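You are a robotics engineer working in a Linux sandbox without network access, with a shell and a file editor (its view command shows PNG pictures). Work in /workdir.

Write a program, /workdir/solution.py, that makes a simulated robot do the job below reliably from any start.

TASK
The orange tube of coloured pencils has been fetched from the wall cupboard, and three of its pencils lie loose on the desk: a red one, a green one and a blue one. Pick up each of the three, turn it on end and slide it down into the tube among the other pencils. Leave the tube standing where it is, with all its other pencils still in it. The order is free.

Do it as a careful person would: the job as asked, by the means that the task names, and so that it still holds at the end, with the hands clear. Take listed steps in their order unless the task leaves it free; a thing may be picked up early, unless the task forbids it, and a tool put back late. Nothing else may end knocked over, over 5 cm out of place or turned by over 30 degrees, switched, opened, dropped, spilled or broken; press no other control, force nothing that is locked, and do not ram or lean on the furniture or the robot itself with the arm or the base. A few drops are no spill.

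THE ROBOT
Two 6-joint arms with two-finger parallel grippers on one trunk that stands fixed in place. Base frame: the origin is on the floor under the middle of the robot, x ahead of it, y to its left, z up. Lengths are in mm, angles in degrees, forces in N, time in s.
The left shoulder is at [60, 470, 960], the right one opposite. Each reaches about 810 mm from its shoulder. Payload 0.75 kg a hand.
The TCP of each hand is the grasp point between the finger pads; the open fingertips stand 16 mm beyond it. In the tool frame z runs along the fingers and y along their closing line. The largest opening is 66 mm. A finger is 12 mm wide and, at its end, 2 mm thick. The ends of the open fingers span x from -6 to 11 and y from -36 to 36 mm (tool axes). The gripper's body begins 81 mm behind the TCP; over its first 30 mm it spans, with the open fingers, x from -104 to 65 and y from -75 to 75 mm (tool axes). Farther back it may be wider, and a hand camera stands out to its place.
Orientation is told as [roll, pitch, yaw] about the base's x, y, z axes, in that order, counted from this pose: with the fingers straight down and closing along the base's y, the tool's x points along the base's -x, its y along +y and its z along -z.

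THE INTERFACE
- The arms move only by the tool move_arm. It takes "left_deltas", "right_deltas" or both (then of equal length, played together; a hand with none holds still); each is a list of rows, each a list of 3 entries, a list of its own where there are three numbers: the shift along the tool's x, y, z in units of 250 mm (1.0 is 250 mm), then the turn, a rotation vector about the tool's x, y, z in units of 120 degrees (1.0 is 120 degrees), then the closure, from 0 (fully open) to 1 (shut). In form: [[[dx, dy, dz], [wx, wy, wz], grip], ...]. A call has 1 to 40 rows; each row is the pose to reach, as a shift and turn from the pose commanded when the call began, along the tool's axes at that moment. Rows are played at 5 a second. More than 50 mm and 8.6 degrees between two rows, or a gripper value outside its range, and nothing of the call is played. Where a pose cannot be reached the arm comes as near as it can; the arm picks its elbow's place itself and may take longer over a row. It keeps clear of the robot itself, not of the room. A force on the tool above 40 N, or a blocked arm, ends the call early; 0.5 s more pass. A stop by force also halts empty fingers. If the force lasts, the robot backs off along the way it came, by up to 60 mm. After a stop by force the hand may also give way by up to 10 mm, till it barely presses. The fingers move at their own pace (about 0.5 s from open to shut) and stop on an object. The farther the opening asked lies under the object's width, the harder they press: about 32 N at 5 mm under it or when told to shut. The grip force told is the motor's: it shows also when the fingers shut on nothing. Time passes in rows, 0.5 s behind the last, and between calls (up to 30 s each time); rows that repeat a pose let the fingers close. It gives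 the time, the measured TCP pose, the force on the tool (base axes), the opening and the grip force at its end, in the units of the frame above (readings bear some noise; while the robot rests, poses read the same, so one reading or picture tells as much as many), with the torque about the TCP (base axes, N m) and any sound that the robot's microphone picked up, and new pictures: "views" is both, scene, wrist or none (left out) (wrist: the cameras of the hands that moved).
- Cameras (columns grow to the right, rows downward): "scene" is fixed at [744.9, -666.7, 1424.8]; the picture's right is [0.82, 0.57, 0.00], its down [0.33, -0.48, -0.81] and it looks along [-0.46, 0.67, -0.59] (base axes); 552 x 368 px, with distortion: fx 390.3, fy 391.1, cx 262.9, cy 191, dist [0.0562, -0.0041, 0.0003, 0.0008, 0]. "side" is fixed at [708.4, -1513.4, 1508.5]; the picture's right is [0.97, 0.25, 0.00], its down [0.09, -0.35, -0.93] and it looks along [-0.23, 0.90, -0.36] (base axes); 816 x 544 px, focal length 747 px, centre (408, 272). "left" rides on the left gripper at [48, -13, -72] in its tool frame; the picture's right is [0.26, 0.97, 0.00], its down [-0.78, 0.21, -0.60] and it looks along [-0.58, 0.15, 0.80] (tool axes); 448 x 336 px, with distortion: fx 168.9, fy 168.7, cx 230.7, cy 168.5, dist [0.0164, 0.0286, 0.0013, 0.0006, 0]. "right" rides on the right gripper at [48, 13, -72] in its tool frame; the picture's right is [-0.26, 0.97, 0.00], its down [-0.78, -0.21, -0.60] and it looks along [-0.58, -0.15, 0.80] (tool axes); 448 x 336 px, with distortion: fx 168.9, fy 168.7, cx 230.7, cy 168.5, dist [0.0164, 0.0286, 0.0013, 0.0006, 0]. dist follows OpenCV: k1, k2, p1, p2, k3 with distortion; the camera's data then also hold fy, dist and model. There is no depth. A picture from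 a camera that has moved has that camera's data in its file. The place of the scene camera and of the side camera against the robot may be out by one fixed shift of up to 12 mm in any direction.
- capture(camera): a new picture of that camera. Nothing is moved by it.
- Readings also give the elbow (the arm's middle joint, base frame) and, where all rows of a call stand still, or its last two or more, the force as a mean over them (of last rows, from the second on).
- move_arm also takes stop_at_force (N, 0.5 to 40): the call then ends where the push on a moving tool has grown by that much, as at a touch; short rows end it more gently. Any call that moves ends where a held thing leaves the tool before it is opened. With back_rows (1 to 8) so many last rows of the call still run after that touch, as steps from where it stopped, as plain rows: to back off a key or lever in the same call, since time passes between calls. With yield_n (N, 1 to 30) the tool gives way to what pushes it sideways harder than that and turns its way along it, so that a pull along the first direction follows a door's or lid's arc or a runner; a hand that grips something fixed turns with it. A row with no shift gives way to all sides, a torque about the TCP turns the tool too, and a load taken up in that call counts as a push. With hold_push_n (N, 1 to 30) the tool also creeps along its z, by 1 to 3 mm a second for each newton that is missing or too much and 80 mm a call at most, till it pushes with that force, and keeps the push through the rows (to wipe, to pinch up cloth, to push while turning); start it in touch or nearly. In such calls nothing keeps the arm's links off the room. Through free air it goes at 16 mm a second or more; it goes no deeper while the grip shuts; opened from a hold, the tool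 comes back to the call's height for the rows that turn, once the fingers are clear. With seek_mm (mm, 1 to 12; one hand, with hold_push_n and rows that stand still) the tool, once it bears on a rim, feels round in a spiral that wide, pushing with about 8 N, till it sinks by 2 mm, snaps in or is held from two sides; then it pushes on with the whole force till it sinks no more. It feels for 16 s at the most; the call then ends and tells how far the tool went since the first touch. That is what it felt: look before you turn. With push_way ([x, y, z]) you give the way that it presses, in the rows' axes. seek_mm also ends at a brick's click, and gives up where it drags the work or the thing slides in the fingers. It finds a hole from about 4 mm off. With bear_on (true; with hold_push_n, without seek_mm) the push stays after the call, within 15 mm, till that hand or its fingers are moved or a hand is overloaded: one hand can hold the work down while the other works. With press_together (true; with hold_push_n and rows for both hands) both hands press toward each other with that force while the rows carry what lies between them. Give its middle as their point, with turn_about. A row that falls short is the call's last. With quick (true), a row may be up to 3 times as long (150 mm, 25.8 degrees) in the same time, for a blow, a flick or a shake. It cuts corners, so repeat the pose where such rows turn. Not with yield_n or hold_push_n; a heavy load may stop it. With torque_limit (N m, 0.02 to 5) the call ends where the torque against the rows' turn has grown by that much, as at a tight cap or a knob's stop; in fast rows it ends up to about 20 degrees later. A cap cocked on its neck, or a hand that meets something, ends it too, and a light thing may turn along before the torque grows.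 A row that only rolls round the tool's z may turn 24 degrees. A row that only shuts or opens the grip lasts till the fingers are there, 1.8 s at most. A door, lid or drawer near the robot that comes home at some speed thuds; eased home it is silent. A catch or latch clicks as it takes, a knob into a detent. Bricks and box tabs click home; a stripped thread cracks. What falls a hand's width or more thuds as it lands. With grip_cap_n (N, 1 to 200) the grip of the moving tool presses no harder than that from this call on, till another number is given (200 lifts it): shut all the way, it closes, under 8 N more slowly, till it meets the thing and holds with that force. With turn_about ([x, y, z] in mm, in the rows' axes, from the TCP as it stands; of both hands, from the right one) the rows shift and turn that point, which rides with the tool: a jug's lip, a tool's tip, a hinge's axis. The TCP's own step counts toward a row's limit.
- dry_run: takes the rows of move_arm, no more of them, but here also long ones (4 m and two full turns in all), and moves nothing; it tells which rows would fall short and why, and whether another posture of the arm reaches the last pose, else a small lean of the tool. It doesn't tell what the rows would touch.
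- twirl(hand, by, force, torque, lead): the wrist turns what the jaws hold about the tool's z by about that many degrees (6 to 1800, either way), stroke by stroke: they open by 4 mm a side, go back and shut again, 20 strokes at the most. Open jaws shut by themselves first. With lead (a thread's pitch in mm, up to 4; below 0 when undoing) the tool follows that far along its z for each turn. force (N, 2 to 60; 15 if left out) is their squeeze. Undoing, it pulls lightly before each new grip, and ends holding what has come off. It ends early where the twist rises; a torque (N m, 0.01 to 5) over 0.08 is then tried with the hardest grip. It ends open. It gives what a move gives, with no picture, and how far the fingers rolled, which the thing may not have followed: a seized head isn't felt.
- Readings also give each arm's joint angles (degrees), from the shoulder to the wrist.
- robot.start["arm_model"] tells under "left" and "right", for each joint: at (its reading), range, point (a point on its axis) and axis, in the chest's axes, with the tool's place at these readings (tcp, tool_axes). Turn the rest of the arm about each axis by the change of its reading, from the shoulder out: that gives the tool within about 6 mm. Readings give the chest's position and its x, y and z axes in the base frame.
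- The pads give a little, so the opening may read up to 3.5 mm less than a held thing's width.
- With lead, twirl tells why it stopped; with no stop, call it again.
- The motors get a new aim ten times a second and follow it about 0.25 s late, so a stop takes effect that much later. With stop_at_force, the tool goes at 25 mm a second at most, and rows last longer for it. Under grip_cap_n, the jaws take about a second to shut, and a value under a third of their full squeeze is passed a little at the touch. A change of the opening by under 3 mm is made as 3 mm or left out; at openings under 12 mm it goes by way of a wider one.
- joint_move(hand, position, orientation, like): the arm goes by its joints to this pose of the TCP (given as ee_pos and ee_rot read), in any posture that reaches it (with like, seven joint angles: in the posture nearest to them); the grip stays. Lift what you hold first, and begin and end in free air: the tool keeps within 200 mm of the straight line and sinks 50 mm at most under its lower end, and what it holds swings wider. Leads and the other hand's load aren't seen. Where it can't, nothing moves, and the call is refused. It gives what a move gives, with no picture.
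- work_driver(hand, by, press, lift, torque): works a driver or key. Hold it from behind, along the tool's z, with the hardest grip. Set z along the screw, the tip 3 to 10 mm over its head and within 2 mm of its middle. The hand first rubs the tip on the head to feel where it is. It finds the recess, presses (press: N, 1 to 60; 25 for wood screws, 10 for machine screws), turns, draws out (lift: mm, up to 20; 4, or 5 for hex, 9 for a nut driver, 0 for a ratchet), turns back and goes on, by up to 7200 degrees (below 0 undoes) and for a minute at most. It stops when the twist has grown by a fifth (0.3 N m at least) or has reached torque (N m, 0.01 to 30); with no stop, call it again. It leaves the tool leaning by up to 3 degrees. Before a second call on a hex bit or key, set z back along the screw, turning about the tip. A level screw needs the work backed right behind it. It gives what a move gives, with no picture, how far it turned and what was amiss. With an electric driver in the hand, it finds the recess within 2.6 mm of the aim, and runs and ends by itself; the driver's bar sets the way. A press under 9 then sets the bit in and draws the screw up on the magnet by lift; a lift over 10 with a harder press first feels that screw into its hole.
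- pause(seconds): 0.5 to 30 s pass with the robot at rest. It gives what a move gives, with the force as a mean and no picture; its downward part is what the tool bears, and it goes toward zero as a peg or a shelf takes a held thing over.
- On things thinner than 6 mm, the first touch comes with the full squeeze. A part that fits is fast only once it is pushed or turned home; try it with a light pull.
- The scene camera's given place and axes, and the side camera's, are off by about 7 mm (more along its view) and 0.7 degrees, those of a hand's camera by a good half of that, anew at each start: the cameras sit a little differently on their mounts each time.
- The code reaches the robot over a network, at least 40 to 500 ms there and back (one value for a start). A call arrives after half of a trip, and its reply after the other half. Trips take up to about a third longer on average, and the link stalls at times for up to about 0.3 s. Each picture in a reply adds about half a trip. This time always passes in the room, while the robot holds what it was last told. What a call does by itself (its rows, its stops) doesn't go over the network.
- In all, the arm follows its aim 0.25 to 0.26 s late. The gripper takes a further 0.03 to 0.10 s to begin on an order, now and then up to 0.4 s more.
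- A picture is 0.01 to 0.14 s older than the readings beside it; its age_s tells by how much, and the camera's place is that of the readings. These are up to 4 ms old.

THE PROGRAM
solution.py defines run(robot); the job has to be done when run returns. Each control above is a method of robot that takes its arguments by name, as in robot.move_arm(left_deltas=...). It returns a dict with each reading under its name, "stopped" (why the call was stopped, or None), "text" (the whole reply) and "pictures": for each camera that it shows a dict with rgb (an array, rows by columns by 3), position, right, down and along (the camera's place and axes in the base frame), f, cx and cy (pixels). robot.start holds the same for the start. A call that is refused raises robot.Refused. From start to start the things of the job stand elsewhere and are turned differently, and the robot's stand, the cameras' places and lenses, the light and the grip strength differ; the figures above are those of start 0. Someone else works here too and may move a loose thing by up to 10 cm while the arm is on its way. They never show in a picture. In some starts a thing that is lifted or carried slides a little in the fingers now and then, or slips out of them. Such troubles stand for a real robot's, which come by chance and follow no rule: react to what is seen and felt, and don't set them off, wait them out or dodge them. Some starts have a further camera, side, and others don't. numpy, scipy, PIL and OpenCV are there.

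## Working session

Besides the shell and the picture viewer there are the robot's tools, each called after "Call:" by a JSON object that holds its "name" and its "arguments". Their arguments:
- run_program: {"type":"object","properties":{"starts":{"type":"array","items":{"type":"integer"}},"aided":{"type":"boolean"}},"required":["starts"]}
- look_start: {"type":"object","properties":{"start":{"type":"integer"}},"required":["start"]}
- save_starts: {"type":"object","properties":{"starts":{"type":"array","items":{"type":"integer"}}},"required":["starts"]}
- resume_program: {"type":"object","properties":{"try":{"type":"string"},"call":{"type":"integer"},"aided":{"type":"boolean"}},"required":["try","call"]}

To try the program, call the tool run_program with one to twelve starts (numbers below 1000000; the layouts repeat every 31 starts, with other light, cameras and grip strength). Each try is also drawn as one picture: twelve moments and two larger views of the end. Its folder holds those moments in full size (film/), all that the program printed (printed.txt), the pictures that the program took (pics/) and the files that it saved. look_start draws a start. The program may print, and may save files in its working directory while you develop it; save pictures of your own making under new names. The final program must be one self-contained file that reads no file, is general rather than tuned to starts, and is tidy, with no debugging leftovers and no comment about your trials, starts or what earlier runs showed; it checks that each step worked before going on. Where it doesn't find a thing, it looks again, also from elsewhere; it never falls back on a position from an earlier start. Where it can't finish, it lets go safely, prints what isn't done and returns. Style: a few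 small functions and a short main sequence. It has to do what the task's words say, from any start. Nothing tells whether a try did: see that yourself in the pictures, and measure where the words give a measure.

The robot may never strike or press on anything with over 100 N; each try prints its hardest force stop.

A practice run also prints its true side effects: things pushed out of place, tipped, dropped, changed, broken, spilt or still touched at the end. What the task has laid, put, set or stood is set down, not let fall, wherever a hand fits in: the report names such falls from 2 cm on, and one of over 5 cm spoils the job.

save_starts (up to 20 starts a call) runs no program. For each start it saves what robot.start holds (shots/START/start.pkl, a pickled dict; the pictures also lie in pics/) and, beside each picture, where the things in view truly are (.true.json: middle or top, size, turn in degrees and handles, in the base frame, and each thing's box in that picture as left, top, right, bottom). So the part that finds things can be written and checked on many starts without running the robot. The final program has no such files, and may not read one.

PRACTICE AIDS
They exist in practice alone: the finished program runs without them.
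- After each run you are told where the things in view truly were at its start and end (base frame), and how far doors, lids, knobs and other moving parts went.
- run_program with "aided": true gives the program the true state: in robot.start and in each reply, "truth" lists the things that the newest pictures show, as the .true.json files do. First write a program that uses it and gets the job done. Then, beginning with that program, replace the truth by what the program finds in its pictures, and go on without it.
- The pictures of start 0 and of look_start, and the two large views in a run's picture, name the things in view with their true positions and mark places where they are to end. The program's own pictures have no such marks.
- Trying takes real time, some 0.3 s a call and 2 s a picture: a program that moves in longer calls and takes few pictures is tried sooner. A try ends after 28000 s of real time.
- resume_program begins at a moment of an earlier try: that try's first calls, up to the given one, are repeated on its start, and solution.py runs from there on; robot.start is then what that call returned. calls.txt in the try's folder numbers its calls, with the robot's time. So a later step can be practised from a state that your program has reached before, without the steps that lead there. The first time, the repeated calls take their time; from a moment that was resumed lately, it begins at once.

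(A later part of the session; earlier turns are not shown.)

Call:
{"name": "run_program", "arguments": {"starts": [341020,372021,403022,434023,465024,496026,527027,558029,589030,620003]}}

```text
start 341020: the program ran to its end; ended at 270 s after 148 calls; force stops 0; side effects: none; picture: runs/023_start341020/film.png
truly, at the start (base frame, mm): bright red coloured pencil middle [385.0, 265.0, 753.0], turned 90.0 degrees; pencil tube middle [339.0, 90.0, 833.0], turned -54.0 degrees; grass green coloured pencil middle [435.0, -104.0, 753.0], turned 90.0 degrees; royal blue coloured pencil middle [355.0, -235.0, 753.0], turned 90.0 degrees; sky blue coloured pencil middle [318.0, 89.0, 841.0], turned -178.0 degrees; white coloured pencil middle [324.0, 104.0, 840.0], turned 137.0 degrees; beige coloured pencil middle [324.0, 74.0, 841.0], turned -133.0 degrees; dark red coloured pencil middle [319.0, 97.0, 839.0], turned 159.0 degrees; grey coloured pencil middle [330.0, 109.0, 841.0], turned 114.0 degrees; lime green coloured pencil middle [320.0, 81.0, 840.0], turned -156.0 degrees; mint coloured pencil middle [329.0, 83.0, 841.0], turned -144.0 degrees; magenta coloured pencil middle [332.0, 99.0, 840.0], turned 126.0 degrees; light brown coloured pencil middle [327.0, 92.0, 839.0], turned 171.0 degrees; ochre coloured pencil middle [341.0, 102.0, 841.0], turned 81.0 degrees; dark green coloured pencil middle [337.0, 78.0, 840.0], turned -99.0 degrees; black coloured pencil middle [338.0, 111.0, 840.0], turned 92.0 degrees
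truly, at the end (base frame, mm): bright red coloured pencil middle [333.0, 82.0, 841.0], turned -116.0 degrees; pencil tube middle [339.0, 90.0, 833.0], turned -54.0 degrees; grass green coloured pencil middle [337.0, 95.0, 840.0], turned 85.0 degrees; royal blue coloured pencil middle [339.0, 87.0, 840.0], turned 81.0 degrees; fan rotor middle [324.0, -472.0, 838.0], turned to -0.0 degrees (shut 0.0, open 360.0); grey coloured pencil middle [330.0, 109.0, 841.0], turned 114.0 degrees; dark brown coloured pencil middle [347.0, 110.0, 841.0], turned 69.0 degrees; desk fan middle [327.0, -472.0, 809.0], turned -90.0 degrees; ochre coloured pencil middle [349.0, 95.0, 841.0], turned 80.0 degrees; sky blue coloured pencil middle [318.0, 89.0, 841.0], turned -178.0 degrees; lilac coloured pencil middle [352.0, 85.0, 841.0], turned -9.0 degrees; navy blue coloured pencil middle [347.0, 79.0, 839.0], turned -54.0 degrees; lamp head middle [660.0, 496.0, 1206.0], turned to 0.0 degrees (shut 0.0, open 60.0); lid middle [566.0, 555.0, 923.0], turned -90.0 degrees; lid middle [320.0, 735.0, 1161.0], turned 0.0 degrees; glue bottle middle [320.0, 735.0, 1108.0], turned 0.0 degrees
truly, parts that move: fan rotor turns from 0 (shut) to 360 (open) degrees: -0 at the start, -0 to -0 on the way, -0 at the end; enter key slides from 0 (shut) to 3 (open) mm: -0 at the start, -0 to -0 on the way, -0 at the end; laptop power button slides from 0 (shut) to 2 (open) mm: -0 at the start, -0 to -0 on the way, -0 at the end; left mouse button slides from 0 (shut) to 1 (open) mm: -0 at the start, -0 to -0 on the way, -0 at the end; lamp head turns from 0 (shut) to 60 (open) degrees: 0 at the start, 0 to 0 on the way, 0 at the end; phone stand plate turns from 0 (shut) to 50 (open) degrees: -0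 at the start, -0 to -0 on the way, -0 at the end

start 372021: the program ran to its end; ended at 307 s after 148 calls; force stops 0; side effects: none; picture: runs/023_start372021/film.png
truly, at the start (base frame, mm): bright red coloured pencil middle [435.0, 165.0, 753.0], turned 90.0 degrees; pencil tube middle [390.0, -65.0, 833.0], turned 0.0 degrees; grass green coloured pencil middle [485.0, -204.0, 753.0], turned 90.0 degrees; royal blue coloured pencil middle [405.0, -335.0, 753.0], turned 90.0 degrees; dark brown coloured pencil middle [378.0, -47.0, 841.0], turned 124.0 degrees; grey coloured pencil middle [369.0, -61.0, 841.0], turned 169.0 degrees; black coloured pencil middle [372.0, -53.0, 840.0], turned 146.0 degrees; light pink coloured pencil middle [386.0, -44.0, 839.0], turned 101.0 degrees; ochre coloured pencil middle [382.0, -57.0, 841.0], turned 135.0 degrees; sky blue coloured pencil middle [378.0, -83.0, 841.0], turned -124.0 degrees; white coloured pencil middle [369.0, -69.0, 840.0], turned -169.0 degrees; dark purple coloured pencil middle [394.0, -44.0, 840.0], turned 79.0 degrees; magenta coloured pencil middle [378.0, -65.0, 840.0], turned -180.0 degrees; peach coloured pencil middle [390.0, -53.0, 840.0], turned 90.0 degrees; lilac coloured pencil middle [398.0, -57.0, 841.0], turned 45.0 degrees; light brown coloured pencil middle [382.0, -73.0, 839.0], turned -135.0 degrees
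truly, at the end (base frame, mm): bright red coloured pencil middle [384.0, -53.0, 841.0], turned -92.0 degrees; pencil tube middle [390.0, -65.0, 833.0], turned 1.0 degrees; grass green coloured pencil middle [404.0, -59.0, 841.0], turned 106.0 degrees; royal blue coloured pencil middle [394.0, -64.0, 841.0], turned 101.0 degrees; lid middle [370.0, 635.0, 1161.0], turned 0.0 degrees; glue bottle middle [370.0, 635.0, 1108.0], turned 0.0 degrees; snack pouch middle [458.0, 637.0, 1128.0], turned 0.0 degrees; bright orange coloured pencil middle [407.0, -76.0, 840.0], turned -33.0 degrees; ochre coloured pencil middle [377.0, -57.0, 841.0], turned 153.0 degrees; peach coloured pencil middle [391.0, -52.0, 840.0], turned 91.0 degrees; lilac coloured pencil middle [400.0, -50.0, 841.0], turned 45.0 degrees; dark purple coloured pencil middle [394.0, -44.0, 840.0], turned 79.0 degrees; fan rotor middle [374.0, -572.0, 838.0], turned to -0.0 degrees (shut 0.0, open 360.0); lamp head middle [710.0, 396.0, 1206.0], turned to 0.0 degrees (shut 0.0, open 60.0); lid middle [616.0, 455.0, 923.0], turned -90.0 degrees; desk fan middle [377.0, -572.0, 809.0], turned -90.0 degrees
truly, parts that move: lamp head turns from 0 (shut) to 60 (open) degrees: 0 at the start, 0 to 0 on the way, 0 at the end; fan rotor turns from 0 (shut) to 360 (open) degrees: -0 at the start, -0 to -0 on the way, -0 at the end; left mouse button slides from 0 (shut) to 1 (open) mm: -0 at the start, -0 to -0 on the way, -0 at the end; enter key slides from 0 (shut) to 3 (open) mm: -0 at the start, -0 to -0 on the way, -0 at the end; desk drawer slides from 0 (shut) to 320 (open) mm: 0 at the start, 0 to 0 on the way, 0 at the end; laptop power button slides from 0 (shut) to 2 (open) mm: -0 at the start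, -0 to -0 on the way, -0 at the end; laptop lid turns from 0 (shut) to 114 (open) degrees: 114 at the start, 114 to 114 on the way, 114 at the end

start 403022: the program ran to its end; ended at 248 s after 127 calls; force stops 0; side effects: none; picture: runs/023_start403022/film.png
truly, at the start (base frame, mm): bright red coloured pencil middle [435.0, 165.0, 753.0], turned 90.0 degrees; pencil tube middle [369.0, -28.0, 833.0], turned 119.0 degrees; grass green coloured pencil middle [485.0, -204.0, 753.0], turned 90.0 degrees; royal blue coloured pencil middle [405.0, -335.0, 753.0], turned 90.0 degrees; teal coloured pencil middle [350.0, -18.0, 840.0], turned 153.0 degrees; lemon yellow coloured pencil middle [363.0, -8.0, 839.0], turned 108.0 degrees; lilac coloured pencil middle [358.0, -25.0, 841.0], turned 164.0 degrees; dark purple coloured pencil middle [349.0, -35.0, 840.0], turned -162.0 degrees; bright orange coloured pencil middle [371.0, -7.0, 840.0], turned 85.0 degrees; navy blue coloured pencil middle [363.0, -18.0, 839.0], turned 119.0 degrees; dark green coloured pencil middle [372.0, -17.0, 840.0], turned 74.0 degrees; peach coloured pencil middle [359.0, -34.0, 840.0], turned -151.0 degrees; light pink coloured pencil middle [353.0, -42.0, 839.0], turned -140.0 degrees; ochre coloured pencil middle [366.0, -39.0, 841.0], turned -106.0 degrees; dark brown coloured pencil middle [359.0, -47.0, 841.0], turned -117.0 degrees; beige coloured pencil middle [385.0, -14.0, 841.0], turned 40.0 degrees
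truly, at the end (base frame, mm): bright red coloured pencil middle [370.0, -32.0, 841.0], turned -59.0 degrees; pencil tube middle [369.0, -28.0, 833.0], turned 119.0 degrees; grass green coloured pencil middle [368.0, -22.0, 840.0], turned 66.0 degrees; royal blue coloured pencil middle [374.0, -26.0, 841.0], turned 64.0 degrees; lid middle [370.0, 635.0, 1161.0], turned 0.0 degrees; glue bottle middle [370.0, 635.0, 1108.0], turned 0.0 degrees; bear charm middle [369.0, 469.0, 1479.0], turned to -0.0 degrees (shut 0.0, open 70.0); snack pouch middle [458.0, 637.0, 1128.0], turned 0.0 degrees; lid middle [616.0, 455.0, 923.0], turned -90.0 degrees; lamp head middle [710.0, 396.0, 1206.0], turned to 0.0 degrees (shut 0.0, open 60.0); dark purple coloured pencil middle [349.0, -35.0, 840.0], turned -162.0 degrees; fan rotor middle [374.0, -572.0, 838.0], turned to -0.0 degrees (shut 0.0, open 360.0); teal coloured pencil middle [350.0, -18.0, 840.0], turned 153.0 degrees; desk fan middle [377.0, -572.0, 809.0], turned -90.0 degrees; bright orange coloured pencil middle [371.0, -7.0, 840.0], turned 85.0 degrees; tissue packet middle [425.0, 725.0, 1199.0], turned -115.0 degrees
truly, parts that move: bear charm turns from 0 (shut) to 70 (open) degrees: -0 at the start, -0 to -0 on the way, -0 at the end; lamp head turns from 0 (shut) to 60 (open) degrees: 0 at the start, 0 to 0 on the way, 0 at the end; fan rotor turns from 0 (shut) to 360 (open) degrees: -0 at the start, -0 to -0 on the way, -0 at the end; enter key slides from 0 (shut) to 3 (open) mm: -0 at the start, -0 to -0 on the way, -0 at the end; desk drawer slides from 0 (shut) to 320 (open) mm: 0 at the start, 0 to 0 on the way, 0 at the end; laptop lid turns from 0 (shut) to 114 (open) degrees: 114 at the start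, 114 to 114 on the way, 114 at the end; left mouse button slides from 0 (shut) to 1 (open) mm: -0 at the start, -0 to -0 on the way, -0 at the end

start 434023: the program ran to its end; ended at 278 s after 148 calls; force stops 0; side effects: none; picture: runs/023_start434023/film.png
truly, at the start (base frame, mm): bright red coloured pencil middle [435.0, 165.0, 753.0], turned 90.0 degrees; pencil tube middle [376.0, -70.0, 833.0], turned -140.0 degrees; grass green coloured pencil middle [485.0, -204.0, 753.0], turned 90.0 degrees; royal blue coloured pencil middle [405.0, -335.0, 753.0], turned 90.0 degrees; beige coloured pencil middle [359.0, -57.0, 841.0], turned 142.0 degrees; lime green coloured pencil middle [366.0, -52.0, 840.0], turned 119.0 degrees; sky blue coloured pencil middle [374.0, -49.0, 841.0], turned 97.0 degrees; mint coloured pencil middle [368.0, -61.0, 841.0], turned 130.0 degrees; bright orange coloured pencil middle [355.0, -72.0, 840.0], turned -173.0 degrees; dark red coloured pencil middle [382.0, -50.0, 839.0], turned 74.0 degrees; dark green coloured pencil middle [364.0, -69.0, 840.0], turned 175.0 degrees; light brown coloured pencil middle [377.0, -58.0, 839.0], turned 85.0 degrees; white coloured pencil middle [389.0, -53.0, 840.0], turned 52.0 degrees; magenta coloured pencil middle [385.0, -62.0, 840.0], turned 40.0 degrees; lemon yellow coloured pencil middle [357.0, -80.0, 839.0], turned -151.0 degrees; grey coloured pencil middle [394.0, -60.0, 841.0], turned 29.0 degrees
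truly, at the end (base frame, mm): bright red coloured pencil middle [377.0, -79.0, 841.0], turned -76.0 degrees; pencil tube middle [376.0, -70.0, 833.0], turned -140.0 degrees; grass green coloured pencil middle [381.0, -66.0, 841.0], turned 107.0 degrees; royal blue coloured pencil middle [370.0, -76.0, 841.0], turned 106.0 degrees; lid middle [370.0, 635.0, 1161.0], turned 0.0 degrees; glue bottle middle [370.0, 635.0, 1108.0], turned 0.0 degrees; snack pouch middle [458.0, 637.0, 1128.0], turned 0.0 degrees; dark green coloured pencil middle [364.0, -69.0, 840.0], turned 175.0 degrees; ochre coloured pencil middle [388.0, -71.0, 841.0], turned -5.0 degrees; beige coloured pencil middle [360.0, -57.0, 841.0], turned 142.0 degrees; light brown coloured pencil middle [377.0, -58.0, 839.0], turned 85.0 degrees; lid middle [616.0, 455.0, 923.0], turned -90.0 degrees; lamp head middle [710.0, 396.0, 1206.0], turned to 0.0 degrees (shut 0.0, open 60.0); fan rotor middle [374.0, -572.0, 838.0], turned to -0.0 degrees (shut 0.0, open 360.0); desk fan middle [377.0, -572.0, 809.0], turned -90.0 degrees; tissue packet middle [425.0, 725.0, 1199.0], turned -115.0 degrees
truly, parts that move: fan rotor turns from 0 (shut) to 360 (open) degrees: -0 at the start, -0 to -0 on the way, -0 at the end; left mouse button slides from 0 (shut) to 1 (open) mm: -0 at the start, -0 to -0 on the way, -0 at the end; lamp head turns from 0 (shut) to 60 (open) degrees: 0 at the start, 0 to 0 on the way, 0 at the end; phone stand plate turns from 0 (shut) to 50 (open) degrees: -0 at the start, -0 to -0 on the way, -0 at the end; laptop lid turns from 0 (shut) to 114 (open) degrees: 114 at the start, 114 to 114 on the way, 114 at the end; enter key slides from 0 (shut) to 3 (open) mm: -0 at the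 start, -0 to -0 on the way, -0 at the end; desk drawer slides from 0 (shut) to 320 (open) mm: 0 at the start, 0 to 0 on the way, 0 at the end; laptop power button slides from 0 (shut) to 2 (open) mm: -0 at the start, -0 to -0 on the way, -0 at the end

start 465024: the program ran to its end; ended at 260 s after 148 calls; force stops 0; side effects: none; picture: runs/023_start465024/film.png
truly, at the start (base frame, mm): bright red coloured pencil middle [385.0, 265.0, 753.0], turned 90.0 degrees; pencil tube middle [323.0, 42.0, 833.0], turned -76.0 degrees; grass green coloured pencil middle [435.0, -104.0, 753.0], turned 90.0 degrees; royal blue coloured pencil middle [355.0, -235.0, 753.0], turned 90.0 degrees; sky blue coloured pencil middle [303.0, 49.0, 841.0], turned 161.0 degrees; grey coloured pencil middle [322.0, 63.0, 841.0], turned 93.0 degrees; white coloured pencil middle [314.0, 61.0, 840.0], turned 116.0 degrees; dark red coloured pencil middle [307.0, 56.0, 839.0], turned 138.0 degrees; magenta coloured pencil middle [320.0, 53.0, 840.0], turned 105.0 degrees; beige coloured pencil middle [304.0, 33.0, 841.0], turned -154.0 degrees; lime green coloured pencil middle [302.0, 41.0, 840.0], turned -177.0 degrees; mint coloured pencil middle [312.0, 39.0, 841.0], turned -165.0 degrees; ochre coloured pencil middle [329.0, 52.0, 841.0], turned 60.0 degrees; light brown coloured pencil middle [313.0, 48.0, 839.0], turned 150.0 degrees; black coloured pencil middle [330.0, 62.0, 840.0], turned 71.0 degrees; dark brown coloured pencil middle [337.0, 58.0, 841.0], turned 48.0 degrees
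truly, at the end (base frame, mm): bright red coloured pencil middle [328.0, 44.0, 841.0], turned -101.0 degrees; pencil tube middle [322.0, 42.0, 833.0], turned -77.0 degrees; grass green coloured pencil middle [305.0, 40.0, 840.0], turned 106.0 degrees; royal blue coloured pencil middle [320.0, 39.0, 841.0], turned 84.0 degrees; fan rotor middle [324.0, -472.0, 838.0], turned to -0.0 degrees (shut 0.0, open 360.0); desk fan middle [327.0, -472.0, 809.0], turned -90.0 degrees; grey coloured pencil middle [315.0, 61.0, 841.0], turned 84.0 degrees; dark brown coloured pencil middle [333.0, 61.0, 841.0], turned 70.0 degrees; white coloured pencil middle [309.0, 57.0, 840.0], turned 123.0 degrees; ochre coloured pencil middle [327.0, 55.0, 842.0], turned 61.0 degrees; magenta coloured pencil middle [319.0, 54.0, 840.0], turned 103.0 degrees; light brown coloured pencil middle [313.0, 50.0, 839.0], turned 154.0 degrees; dark red coloured pencil middle [304.0, 48.0, 839.0], turned 125.0 degrees; mint coloured pencil middle [320.0, 46.0, 841.0], turned 180.0 degrees; dark purple coloured pencil middle [342.0, 49.0, 840.0], turned 15.0 degrees; sky blue coloured pencil middle [313.0, 41.0, 841.0], turned 156.0 degrees
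truly, parts that move: fan rotor turns from 0 (shut) to 360 (open) degrees: -0 at the start, -0 to -0 on the way, -0 at the end; enter key slides from 0 (shut) to 3 (open) mm: -0 at the start, -0 to -0 on the way, -0 at the end; left mouse button slides from 0 (shut) to 1 (open) mm: -0 at the start, -0 to -0 on the way, -0 at the end; lamp head turns from 0 (shut) to 60 (open) degrees: 0 at the start, 0 to 0 on the way, 0 at the end

start 496026: the program ran to its end; ended at 266 s after 149 calls; force stops 0; side effects: none; picture: runs/023_start496026/film.png
truly, at the start (base frame, mm): bright red coloured pencil middle [435.0, 215.0, 753.0], turned 90.0 degrees; pencil tube middle [413.0, 40.0, 833.0], turned -52.0 degrees; grass green coloured pencil middle [485.0, -154.0, 753.0], turned 90.0 degrees; royal blue coloured pencil middle [405.0, -285.0, 753.0], turned 90.0 degrees; sky blue coloured pencil middle [392.0, 38.0, 841.0], turned -176.0 degrees; white coloured pencil middle [397.0, 54.0, 840.0], turned 139.0 degrees; dark red coloured pencil middle [393.0, 47.0, 839.0], turned 162.0 degrees; grey coloured pencil middle [403.0, 59.0, 841.0], turned 117.0 degrees; lime green coloured pencil middle [394.0, 30.0, 840.0], turned -153.0 degrees; beige coloured pencil middle [399.0, 24.0, 841.0], turned -131.0 degrees; light brown coloured pencil middle [401.0, 41.0, 839.0], turned 173.0 degrees; magenta coloured pencil middle [406.0, 49.0, 840.0], turned 128.0 degrees; mint coloured pencil middle [404.0, 33.0, 841.0], turned -142.0 degrees; ochre coloured pencil middle [414.0, 52.0, 841.0], turned 83.0 degrees; black coloured pencil middle [411.0, 61.0, 840.0], turned 94.0 degrees; dark green coloured pencil middle [412.0, 28.0, 840.0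], turned -97.0 degrees
truly, at the end (base frame, mm): bright red coloured pencil middle [417.0, 46.0, 841.0], turned -85.0 degrees; pencil tube middle [413.0, 40.0, 833.0], turned -52.0 degrees; grass green coloured pencil middle [425.0, 31.0, 841.0], turned 75.0 degrees; royal blue coloured pencil middle [409.0, 41.0, 841.0], turned 74.0 degrees; lid middle [370.0, 685.0, 1161.0], turned 0.0 degrees; glue bottle middle [370.0, 685.0, 1108.0], turned 0.0 degrees; fan rotor middle [374.0, -522.0, 838.0], turned to -0.0 degrees (shut 0.0, open 360.0); desk fan middle [377.0, -522.0, 809.0], turned -90.0 degrees; snack pouch middle [458.0, 687.0, 1128.0], turned 0.0 degrees; lamp head middle [710.0, 446.0, 1206.0], turned to 0.0 degrees (shut 0.0, open 60.0); lid middle [616.0, 505.0, 923.0], turned -90.0 degrees
truly, parts that move: fan rotor turns from 0 (shut) to 360 (open) degrees: -0 at the start, -0 to -0 on the way, -0 at the end; lamp head turns from 0 (shut) to 60 (open) degrees: 0 at the start, 0 to 0 on the way, 0 at the end; enter key slides from 0 (shut) to 3 (open) mm: -0 at the start, -0 to -0 on the way, -0 at the end; desk drawer slides from 0 (shut) to 320 (open) mm: 0 at the start, 0 to 0 on the way, 0 at the end; space key slides from 0 (shut) to 3 (open) mm: -0 at the start, -0 to -0 on the way, -0 at the end; laptop lid turns from 0 (shut) to 114 (open) degrees: 114 at the start, 114 to 114 on the way, 114 at the end; left mouse button slides from 0 (shut) to 1 (open) mm: -0 at the start, -0 to -0 on the way, -0 at the end; fan button slides from 0 (shut) to 2 (open) mm: -0 at the start, -0 to -0 on the way, -0 at the end

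start 527027: the program ran to its end; ended at 309 s after 175 calls; force stops 0; side effects: none; picture: runs/023_start527027/film.png
truly, at the start (base frame, mm): bright red coloured pencil middle [435.0, 215.0, 753.0], turned 90.0 degrees; pencil tube middle [426.0, -11.0, 833.0], turned -34.0 degrees; grass green coloured pencil middle [485.0, -154.0, 753.0], turned 90.0 degrees; royal blue coloured pencil middle [405.0, -285.0, 753.0], turned 90.0 degrees; ochre coloured pencil middle [424.0, 1.0, 841.0], turned 101.0 degrees; mint coloured pencil middle [419.0, -21.0, 841.0], turned -124.0 degrees; beige coloured pencil middle [418.0, -30.0, 841.0], turned -113.0 degrees; lilac coloured pencil middle [438.0, -9.0, 841.0], turned 11.0 degrees
truly, at the end (base frame, mm): bright red coloured pencil middle [422.0, -13.0, 841.0], turned -49.0 degrees; pencil tube middle [426.0, -11.0, 833.0], turned -34.0 degrees; grass green coloured pencil middle [436.0, -22.0, 841.0], turned 38.0 degrees; royal blue coloured pencil middle [438.0, -13.0, 841.0], turned 73.0 degrees; lid middle [370.0, 685.0, 1161.0], turned 0.0 degrees; glue bottle middle [370.0, 685.0, 1108.0], turned 0.0 degrees; fan rotor middle [374.0, -522.0, 838.0], turned to -0.0 degrees (shut 0.0, open 360.0); desk fan middle [377.0, -522.0, 809.0], turned -90.0 degrees; snack pouch middle [458.0, 687.0, 1128.0], turned 0.0 degrees; lamp head middle [710.0, 446.0, 1206.0], turned to 0.0 degrees (shut 0.0, open 60.0); lid middle [616.0, 505.0, 923.0], turned -90.0 degrees; beige coloured pencil middle [418.0, -31.0, 841.0], turned -113.0 degrees; mint coloured pencil middle [419.0, -21.0, 841.0], turned -124.0 degrees
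truly, parts that move: lamp head turns from 0 (shut) to 60 (open) degrees: 0 at the start, 0 to 0 on the way, 0 at the end; fan rotor turns from 0 (shut) to 360 (open) degrees: -0 at the start, -0 to -0 on the way, -0 at the end; left mouse button slides from 0 (shut) to 1 (open) mm: -0 at the start, -0 to -0 on the way, -0 at the end; fan button slides from 0 (shut) to 2 (open) mm: -0 at the start, -0 to -0 on the way, -0 at the end; laptop lid turns from 0 (shut) to 114 (open) degrees: 114 at the start, 114 to 114 on the way, 114 at the end; laptop power button slides from 0 (shut) to 2 (open) mm: -0 at the start, -0 to -0 on the way, -0 at the end; enter key slides from 0 (shut) to 3 (open) mm: -0 at the start, -0 to -0 on the way, -0 at the end; desk drawer slides from 0 (shut) to 320 (open) mm: 0 at the start, 0 to 0 on the way, 0 at the end
the right arm was stopped on its way
the green pencil has slipped out of the fingers

start 558029: the program ran to its end; ended at 261 s after 148 calls; force stops 0; side effects: none; picture: runs/023_start558029/film.png
truly, at the start (base frame, mm): bright red coloured pencil middle [385.0, 265.0, 753.0], turned 90.0 degrees; pencil tube middle [437.0, 62.0, 833.0], turned -24.0 degrees; grass green coloured pencil middle [435.0, -104.0, 753.0], turned 90.0 degrees; royal blue coloured pencil middle [355.0, -235.0, 753.0], turned 90.0 degrees; grey coloured pencil middle [420.0, 74.0, 841.0], turned 145.0 degrees; white coloured pencil middle [416.0, 67.0, 840.0], turned 167.0 degrees; dark brown coloured pencil middle [434.0, 83.0, 841.0], turned 100.0 degrees; ochre coloured pencil middle [433.0, 73.0, 841.0], turned 111.0 degrees; dark red coloured pencil middle [416.0, 58.0, 839.0], turned -170.0 degrees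; sky blue coloured pencil middle [419.0, 51.0, 841.0], turned -148.0 degrees; light brown coloured pencil middle [426.0, 58.0, 839.0], turned -159.0 degrees; peach coloured pencil middle [442.0, 73.0, 840.0], turned 66.0 degrees; mint coloured pencil middle [432.0, 51.0, 841.0], turned -114.0 degrees; lilac coloured pencil middle [448.0, 66.0, 841.0], turned 21.0 degrees; beige coloured pencil middle [432.0, 41.0, 841.0], turned -103.0 degrees; dark green coloured pencil middle [441.0, 51.0, 840.0], turned -69.0 degrees
truly, at the end (base frame, mm): bright red coloured pencil middle [449.0, 65.0, 841.0], turned -72.0 degrees; pencil tube middle [437.0, 62.0, 833.0], turned -24.0 degrees; grass green coloured pencil middle [434.0, 60.0, 841.0], turned 110.0 degrees; royal blue coloured pencil middle [444.0, 59.0, 841.0], turned 69.0 degrees; fan rotor middle [324.0, -472.0, 838.0], turned to -0.0 degrees (shut 0.0, open 360.0); desk fan middle [327.0, -472.0, 809.0], turned -90.0 degrees; lamp head middle [660.0, 496.0, 1206.0], turned to 0.0 degrees (shut 0.0, open 60.0); grey coloured pencil middle [420.0, 74.0, 841.0], turned 145.0 degrees; dark brown coloured pencil middle [434.0, 83.0, 841.0], turned 100.0 degrees; ochre coloured pencil middle [432.0, 74.0, 841.0], turned 110.0 degrees; white coloured pencil middle [416.0, 67.0, 840.0], turned 167.0 degrees; magenta coloured pencil middle [426.0, 67.0, 840.0], turned 156.0 degrees; peach coloured pencil middle [442.0, 73.0, 840.0], turned 66.0 degrees; dark red coloured pencil middle [416.0, 58.0, 839.0], turned -170.0 degrees; light brown coloured pencil middle [426.0, 58.0, 839.0], turned -159.0 degrees; sky blue coloured pencil middle [419.0, 51.0, 841.0], turned -148.0 degrees
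truly, parts that move: fan rotor turns from 0 (shut) to 360 (open) degrees: -0 at the start, -0 to -0 on the way, -0 at the end; lamp head turns from 0 (shut) to 60 (open) degrees: 0 at the start, 0 to 0 on the way, 0 at the end; enter key slides from 0 (shut) to 3 (open) mm: -0 at the start, -0 to -0 on the way, -0 at the end; left mouse button slides from 0 (shut) to 1 (open) mm: -0 at the start, -0 to -0 on the way, -0 at the end

start 589030: the program ran to its end; ended at 311 s after 172 calls; force stops 0; side effects: none; picture: runs/023_start589030/film.png
truly, at the start (base frame, mm): bright red coloured pencil middle [435.0, 265.0, 753.0], turned 90.0 degrees; pencil tube middle [498.0, 255.0, 833.0], turned 139.0 degrees; grass green coloured pencil middle [485.0, -104.0, 753.0], turned 90.0 degrees; royal blue coloured pencil middle [405.0, -235.0, 753.0], turned 90.0 degrees; lilac coloured pencil middle [486.0, 254.0, 841.0], turned -176.0 degrees; light brown coloured pencil middle [510.0, 256.0, 839.0], turned 4.0 degrees; beige coloured pencil middle [508.0, 273.0, 841.0], turned 61.0 degrees
truly, at the end (base frame, mm): bright red coloured pencil middle [490.0, 255.0, 840.0], turned -87.0 degrees; pencil tube middle [498.0, 255.0, 833.0], turned 139.0 degrees; grass green coloured pencil middle [508.0, 264.0, 841.0], turned -103.0 degrees; royal blue coloured pencil middle [508.0, 251.0, 841.0], turned -98.0 degrees; fan rotor middle [374.0, -472.0, 838.0], turned to -0.0 degrees (shut 0.0, open 360.0); desk fan middle [377.0, -472.0, 809.0], turned -90.0 degrees; white coloured pencil middle [517.0, 244.0, 840.0], turned -30.0 degrees; lid middle [370.0, 735.0, 1161.0], turned 0.0 degrees; glue bottle middle [370.0, 735.0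, 1108.0], turned 0.0 degrees
truly, parts that move: fan rotor turns from 0 (shut) to 360 (open) degrees: -0 at the start, -0 to -0 on the way, -0 at the end; enter key slides from 0 (shut) to 3 (open) mm: -0 at the start, -0 to -0 on the way, -0 at the end; lamp head turns from 0 (shut) to 60 (open) degrees: 0 at the start, 0 to 0 on the way, 0 at the end; desk drawer slides from 0 (shut) to 320 (open) mm: 0 at the start, 0 to 0 on the way, 0 at the end; laptop lid turns from 0 (shut) to 114 (open) degrees: 114 at the start, 114 to 114 on the way, 114 at the end; left mouse button slides from 0 (shut) to 1 (open) mm: -0 at the start, -0 to -0 on the way, -0 at the end; phone stand plate turns from 0 (shut) to 50 (open) degrees: -0 at the start, -0 to -0 on the way, -0 at the end; fan button slides from 0 (shut) to 2 (open) mm: -0 at the start, -0 to -0 on the way, -0 at the end

start 620003: the program ran to its end; ended at 276 s after 170 calls; force stops 0; side effects: none; picture: runs/023_start620003/film.png
truly, at the start (base frame, mm): bright red coloured pencil middle [435.0, 215.0, 753.0], turned 90.0 degrees; pencil tube middle [527.0, 175.0, 833.0], turned 64.0 degrees; grass green coloured pencil middle [485.0, -154.0, 753.0], turned 90.0 degrees; royal blue coloured pencil middle [405.0, -285.0, 753.0], turned 90.0 degrees
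truly, at the end (base frame, mm): bright red coloured pencil middle [522.0, 174.0, 841.0], turned -84.0 degrees; pencil tube middle [527.0, 175.0, 833.0], turned 64.0 degrees; grass green coloured pencil middle [532.0, 186.0, 841.0], turned -82.0 degrees; royal blue coloured pencil middle [541.0, 172.0, 841.0], turned -83.0 degrees; lid middle [370.0, 685.0, 1161.0], turned 0.0 degrees; glue bottle middle [370.0, 685.0, 1108.0], turned 0.0 degrees; fan rotor middle [374.0, -522.0, 838.0], turned to -0.0 degrees (shut 0.0, open 360.0); desk fan middle [377.0, -522.0, 809.0], turned -90.0 degrees; snack pouch middle [458.0, 687.0, 1128.0], turned 0.0 degrees; lamp head middle [710.0, 446.0, 1206.0], turned to 0.0 degrees (shut 0.0, open 60.0); lid middle [616.0, 505.0, 923.0], turned -90.0 degrees
truly, parts that move: lamp head turns from 0 (shut) to 60 (open) degrees: 0 at the start, 0 to 0 on the way, 0 at the end; fan rotor turns from 0 (shut) to 360 (open) degrees: -0 at the start, -0 to -0 on the way, -0 at the end; enter key slides from 0 (shut) to 3 (open) mm: -0 at the start, -0 to -0 on the way, -0 at the end; desk drawer slides from 0 (shut) to 320 (open) mm: 0 at the start, 0 to 0 on the way, 0 at the end; space key slides from 0 (shut) to 3 (open) mm: -0 at the start, -0 to -0 on the way, -0 at the end; laptop lid turns from 0 (shut) to 114 (open) degrees: 114 at the start, 114 to 114 on the way, 114 at the end; laptop power button slides from 0 (shut) to 2 (open) mm: -0 at the start, -0 to -0 on the way, -0 at the end; left mouse button slides from 0 (shut) to 1 (open) mm: -0 at the start, -0 to -0 on the way, -0 at the end
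```

```bash
cd /workdir && for d in runs/020_* runs/022_* runs/023_*; do if [ -s $d/printed.txt ]; then echo "== $d"; cat $d/printed.txt; fi; done; cmp solution.py final_v1.py && echo same
```

```text
== runs/020_start325
the left arm was stopped on its way
the red pencil has slipped out of the fingers
the left arm was stopped on its way
the red pencil has slipped out of the fingers
== runs/020_start329
the right arm was stopped on its way
the green pencil has slipped out of the fingers
== runs/022_start186011
the left arm was stopped on its way
the red pencil has slipped out of the fingers
== runs/022_start217013
the right arm was stopped on its way
the green pencil has slipped out of the fingers
== runs/022_start93004
the red pencil is not seen over the tube
the right arm was stopped on its way
the green pencil has slipped out of the fingers
== runs/023_start527027
the right arm was stopped on its way
the green pencil has slipped out of the fingers
same
```

View /workdir/runs/023_start527027/film.png

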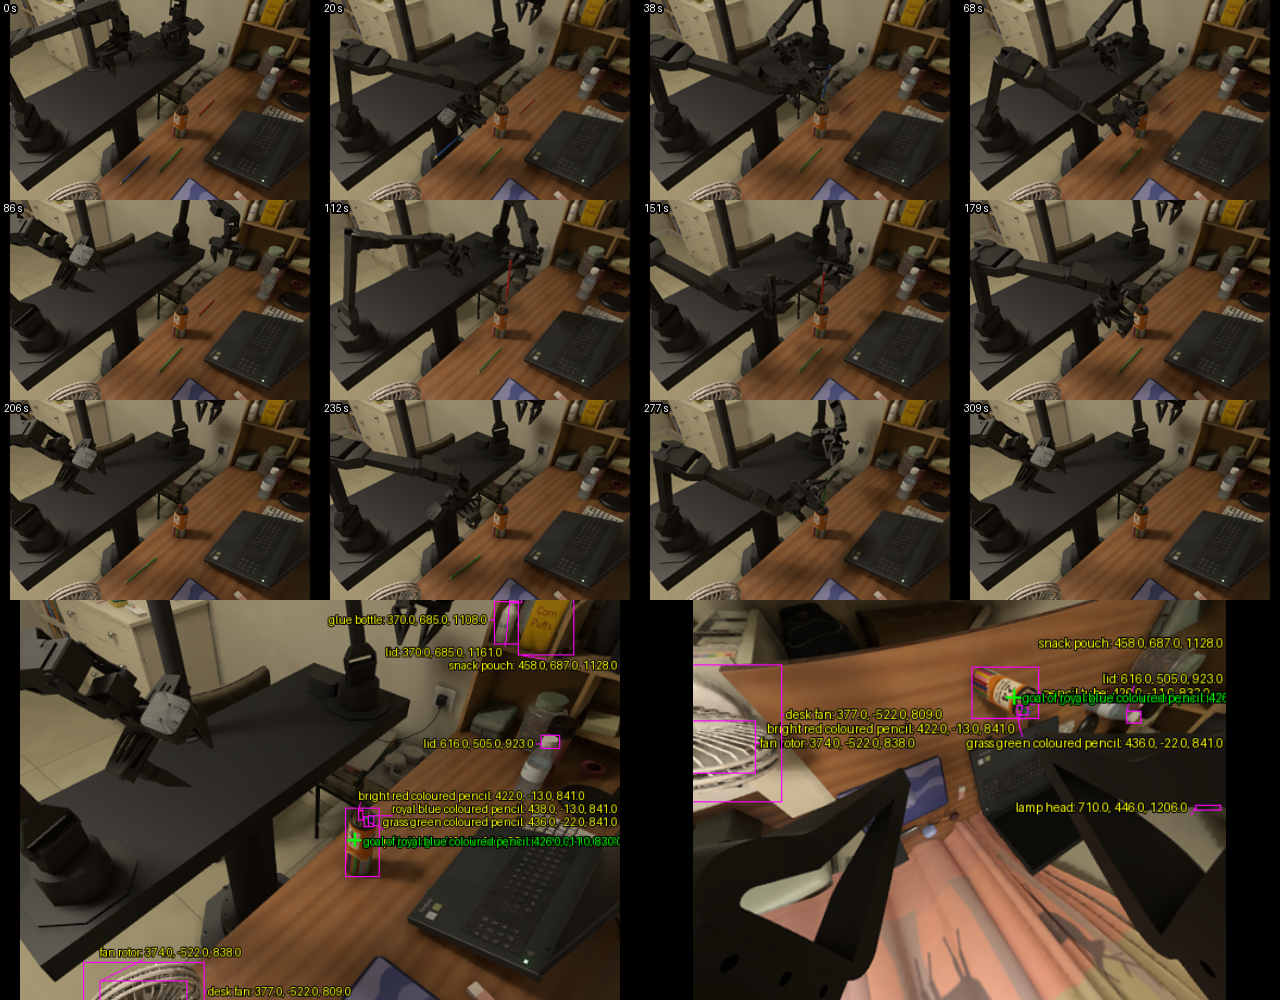

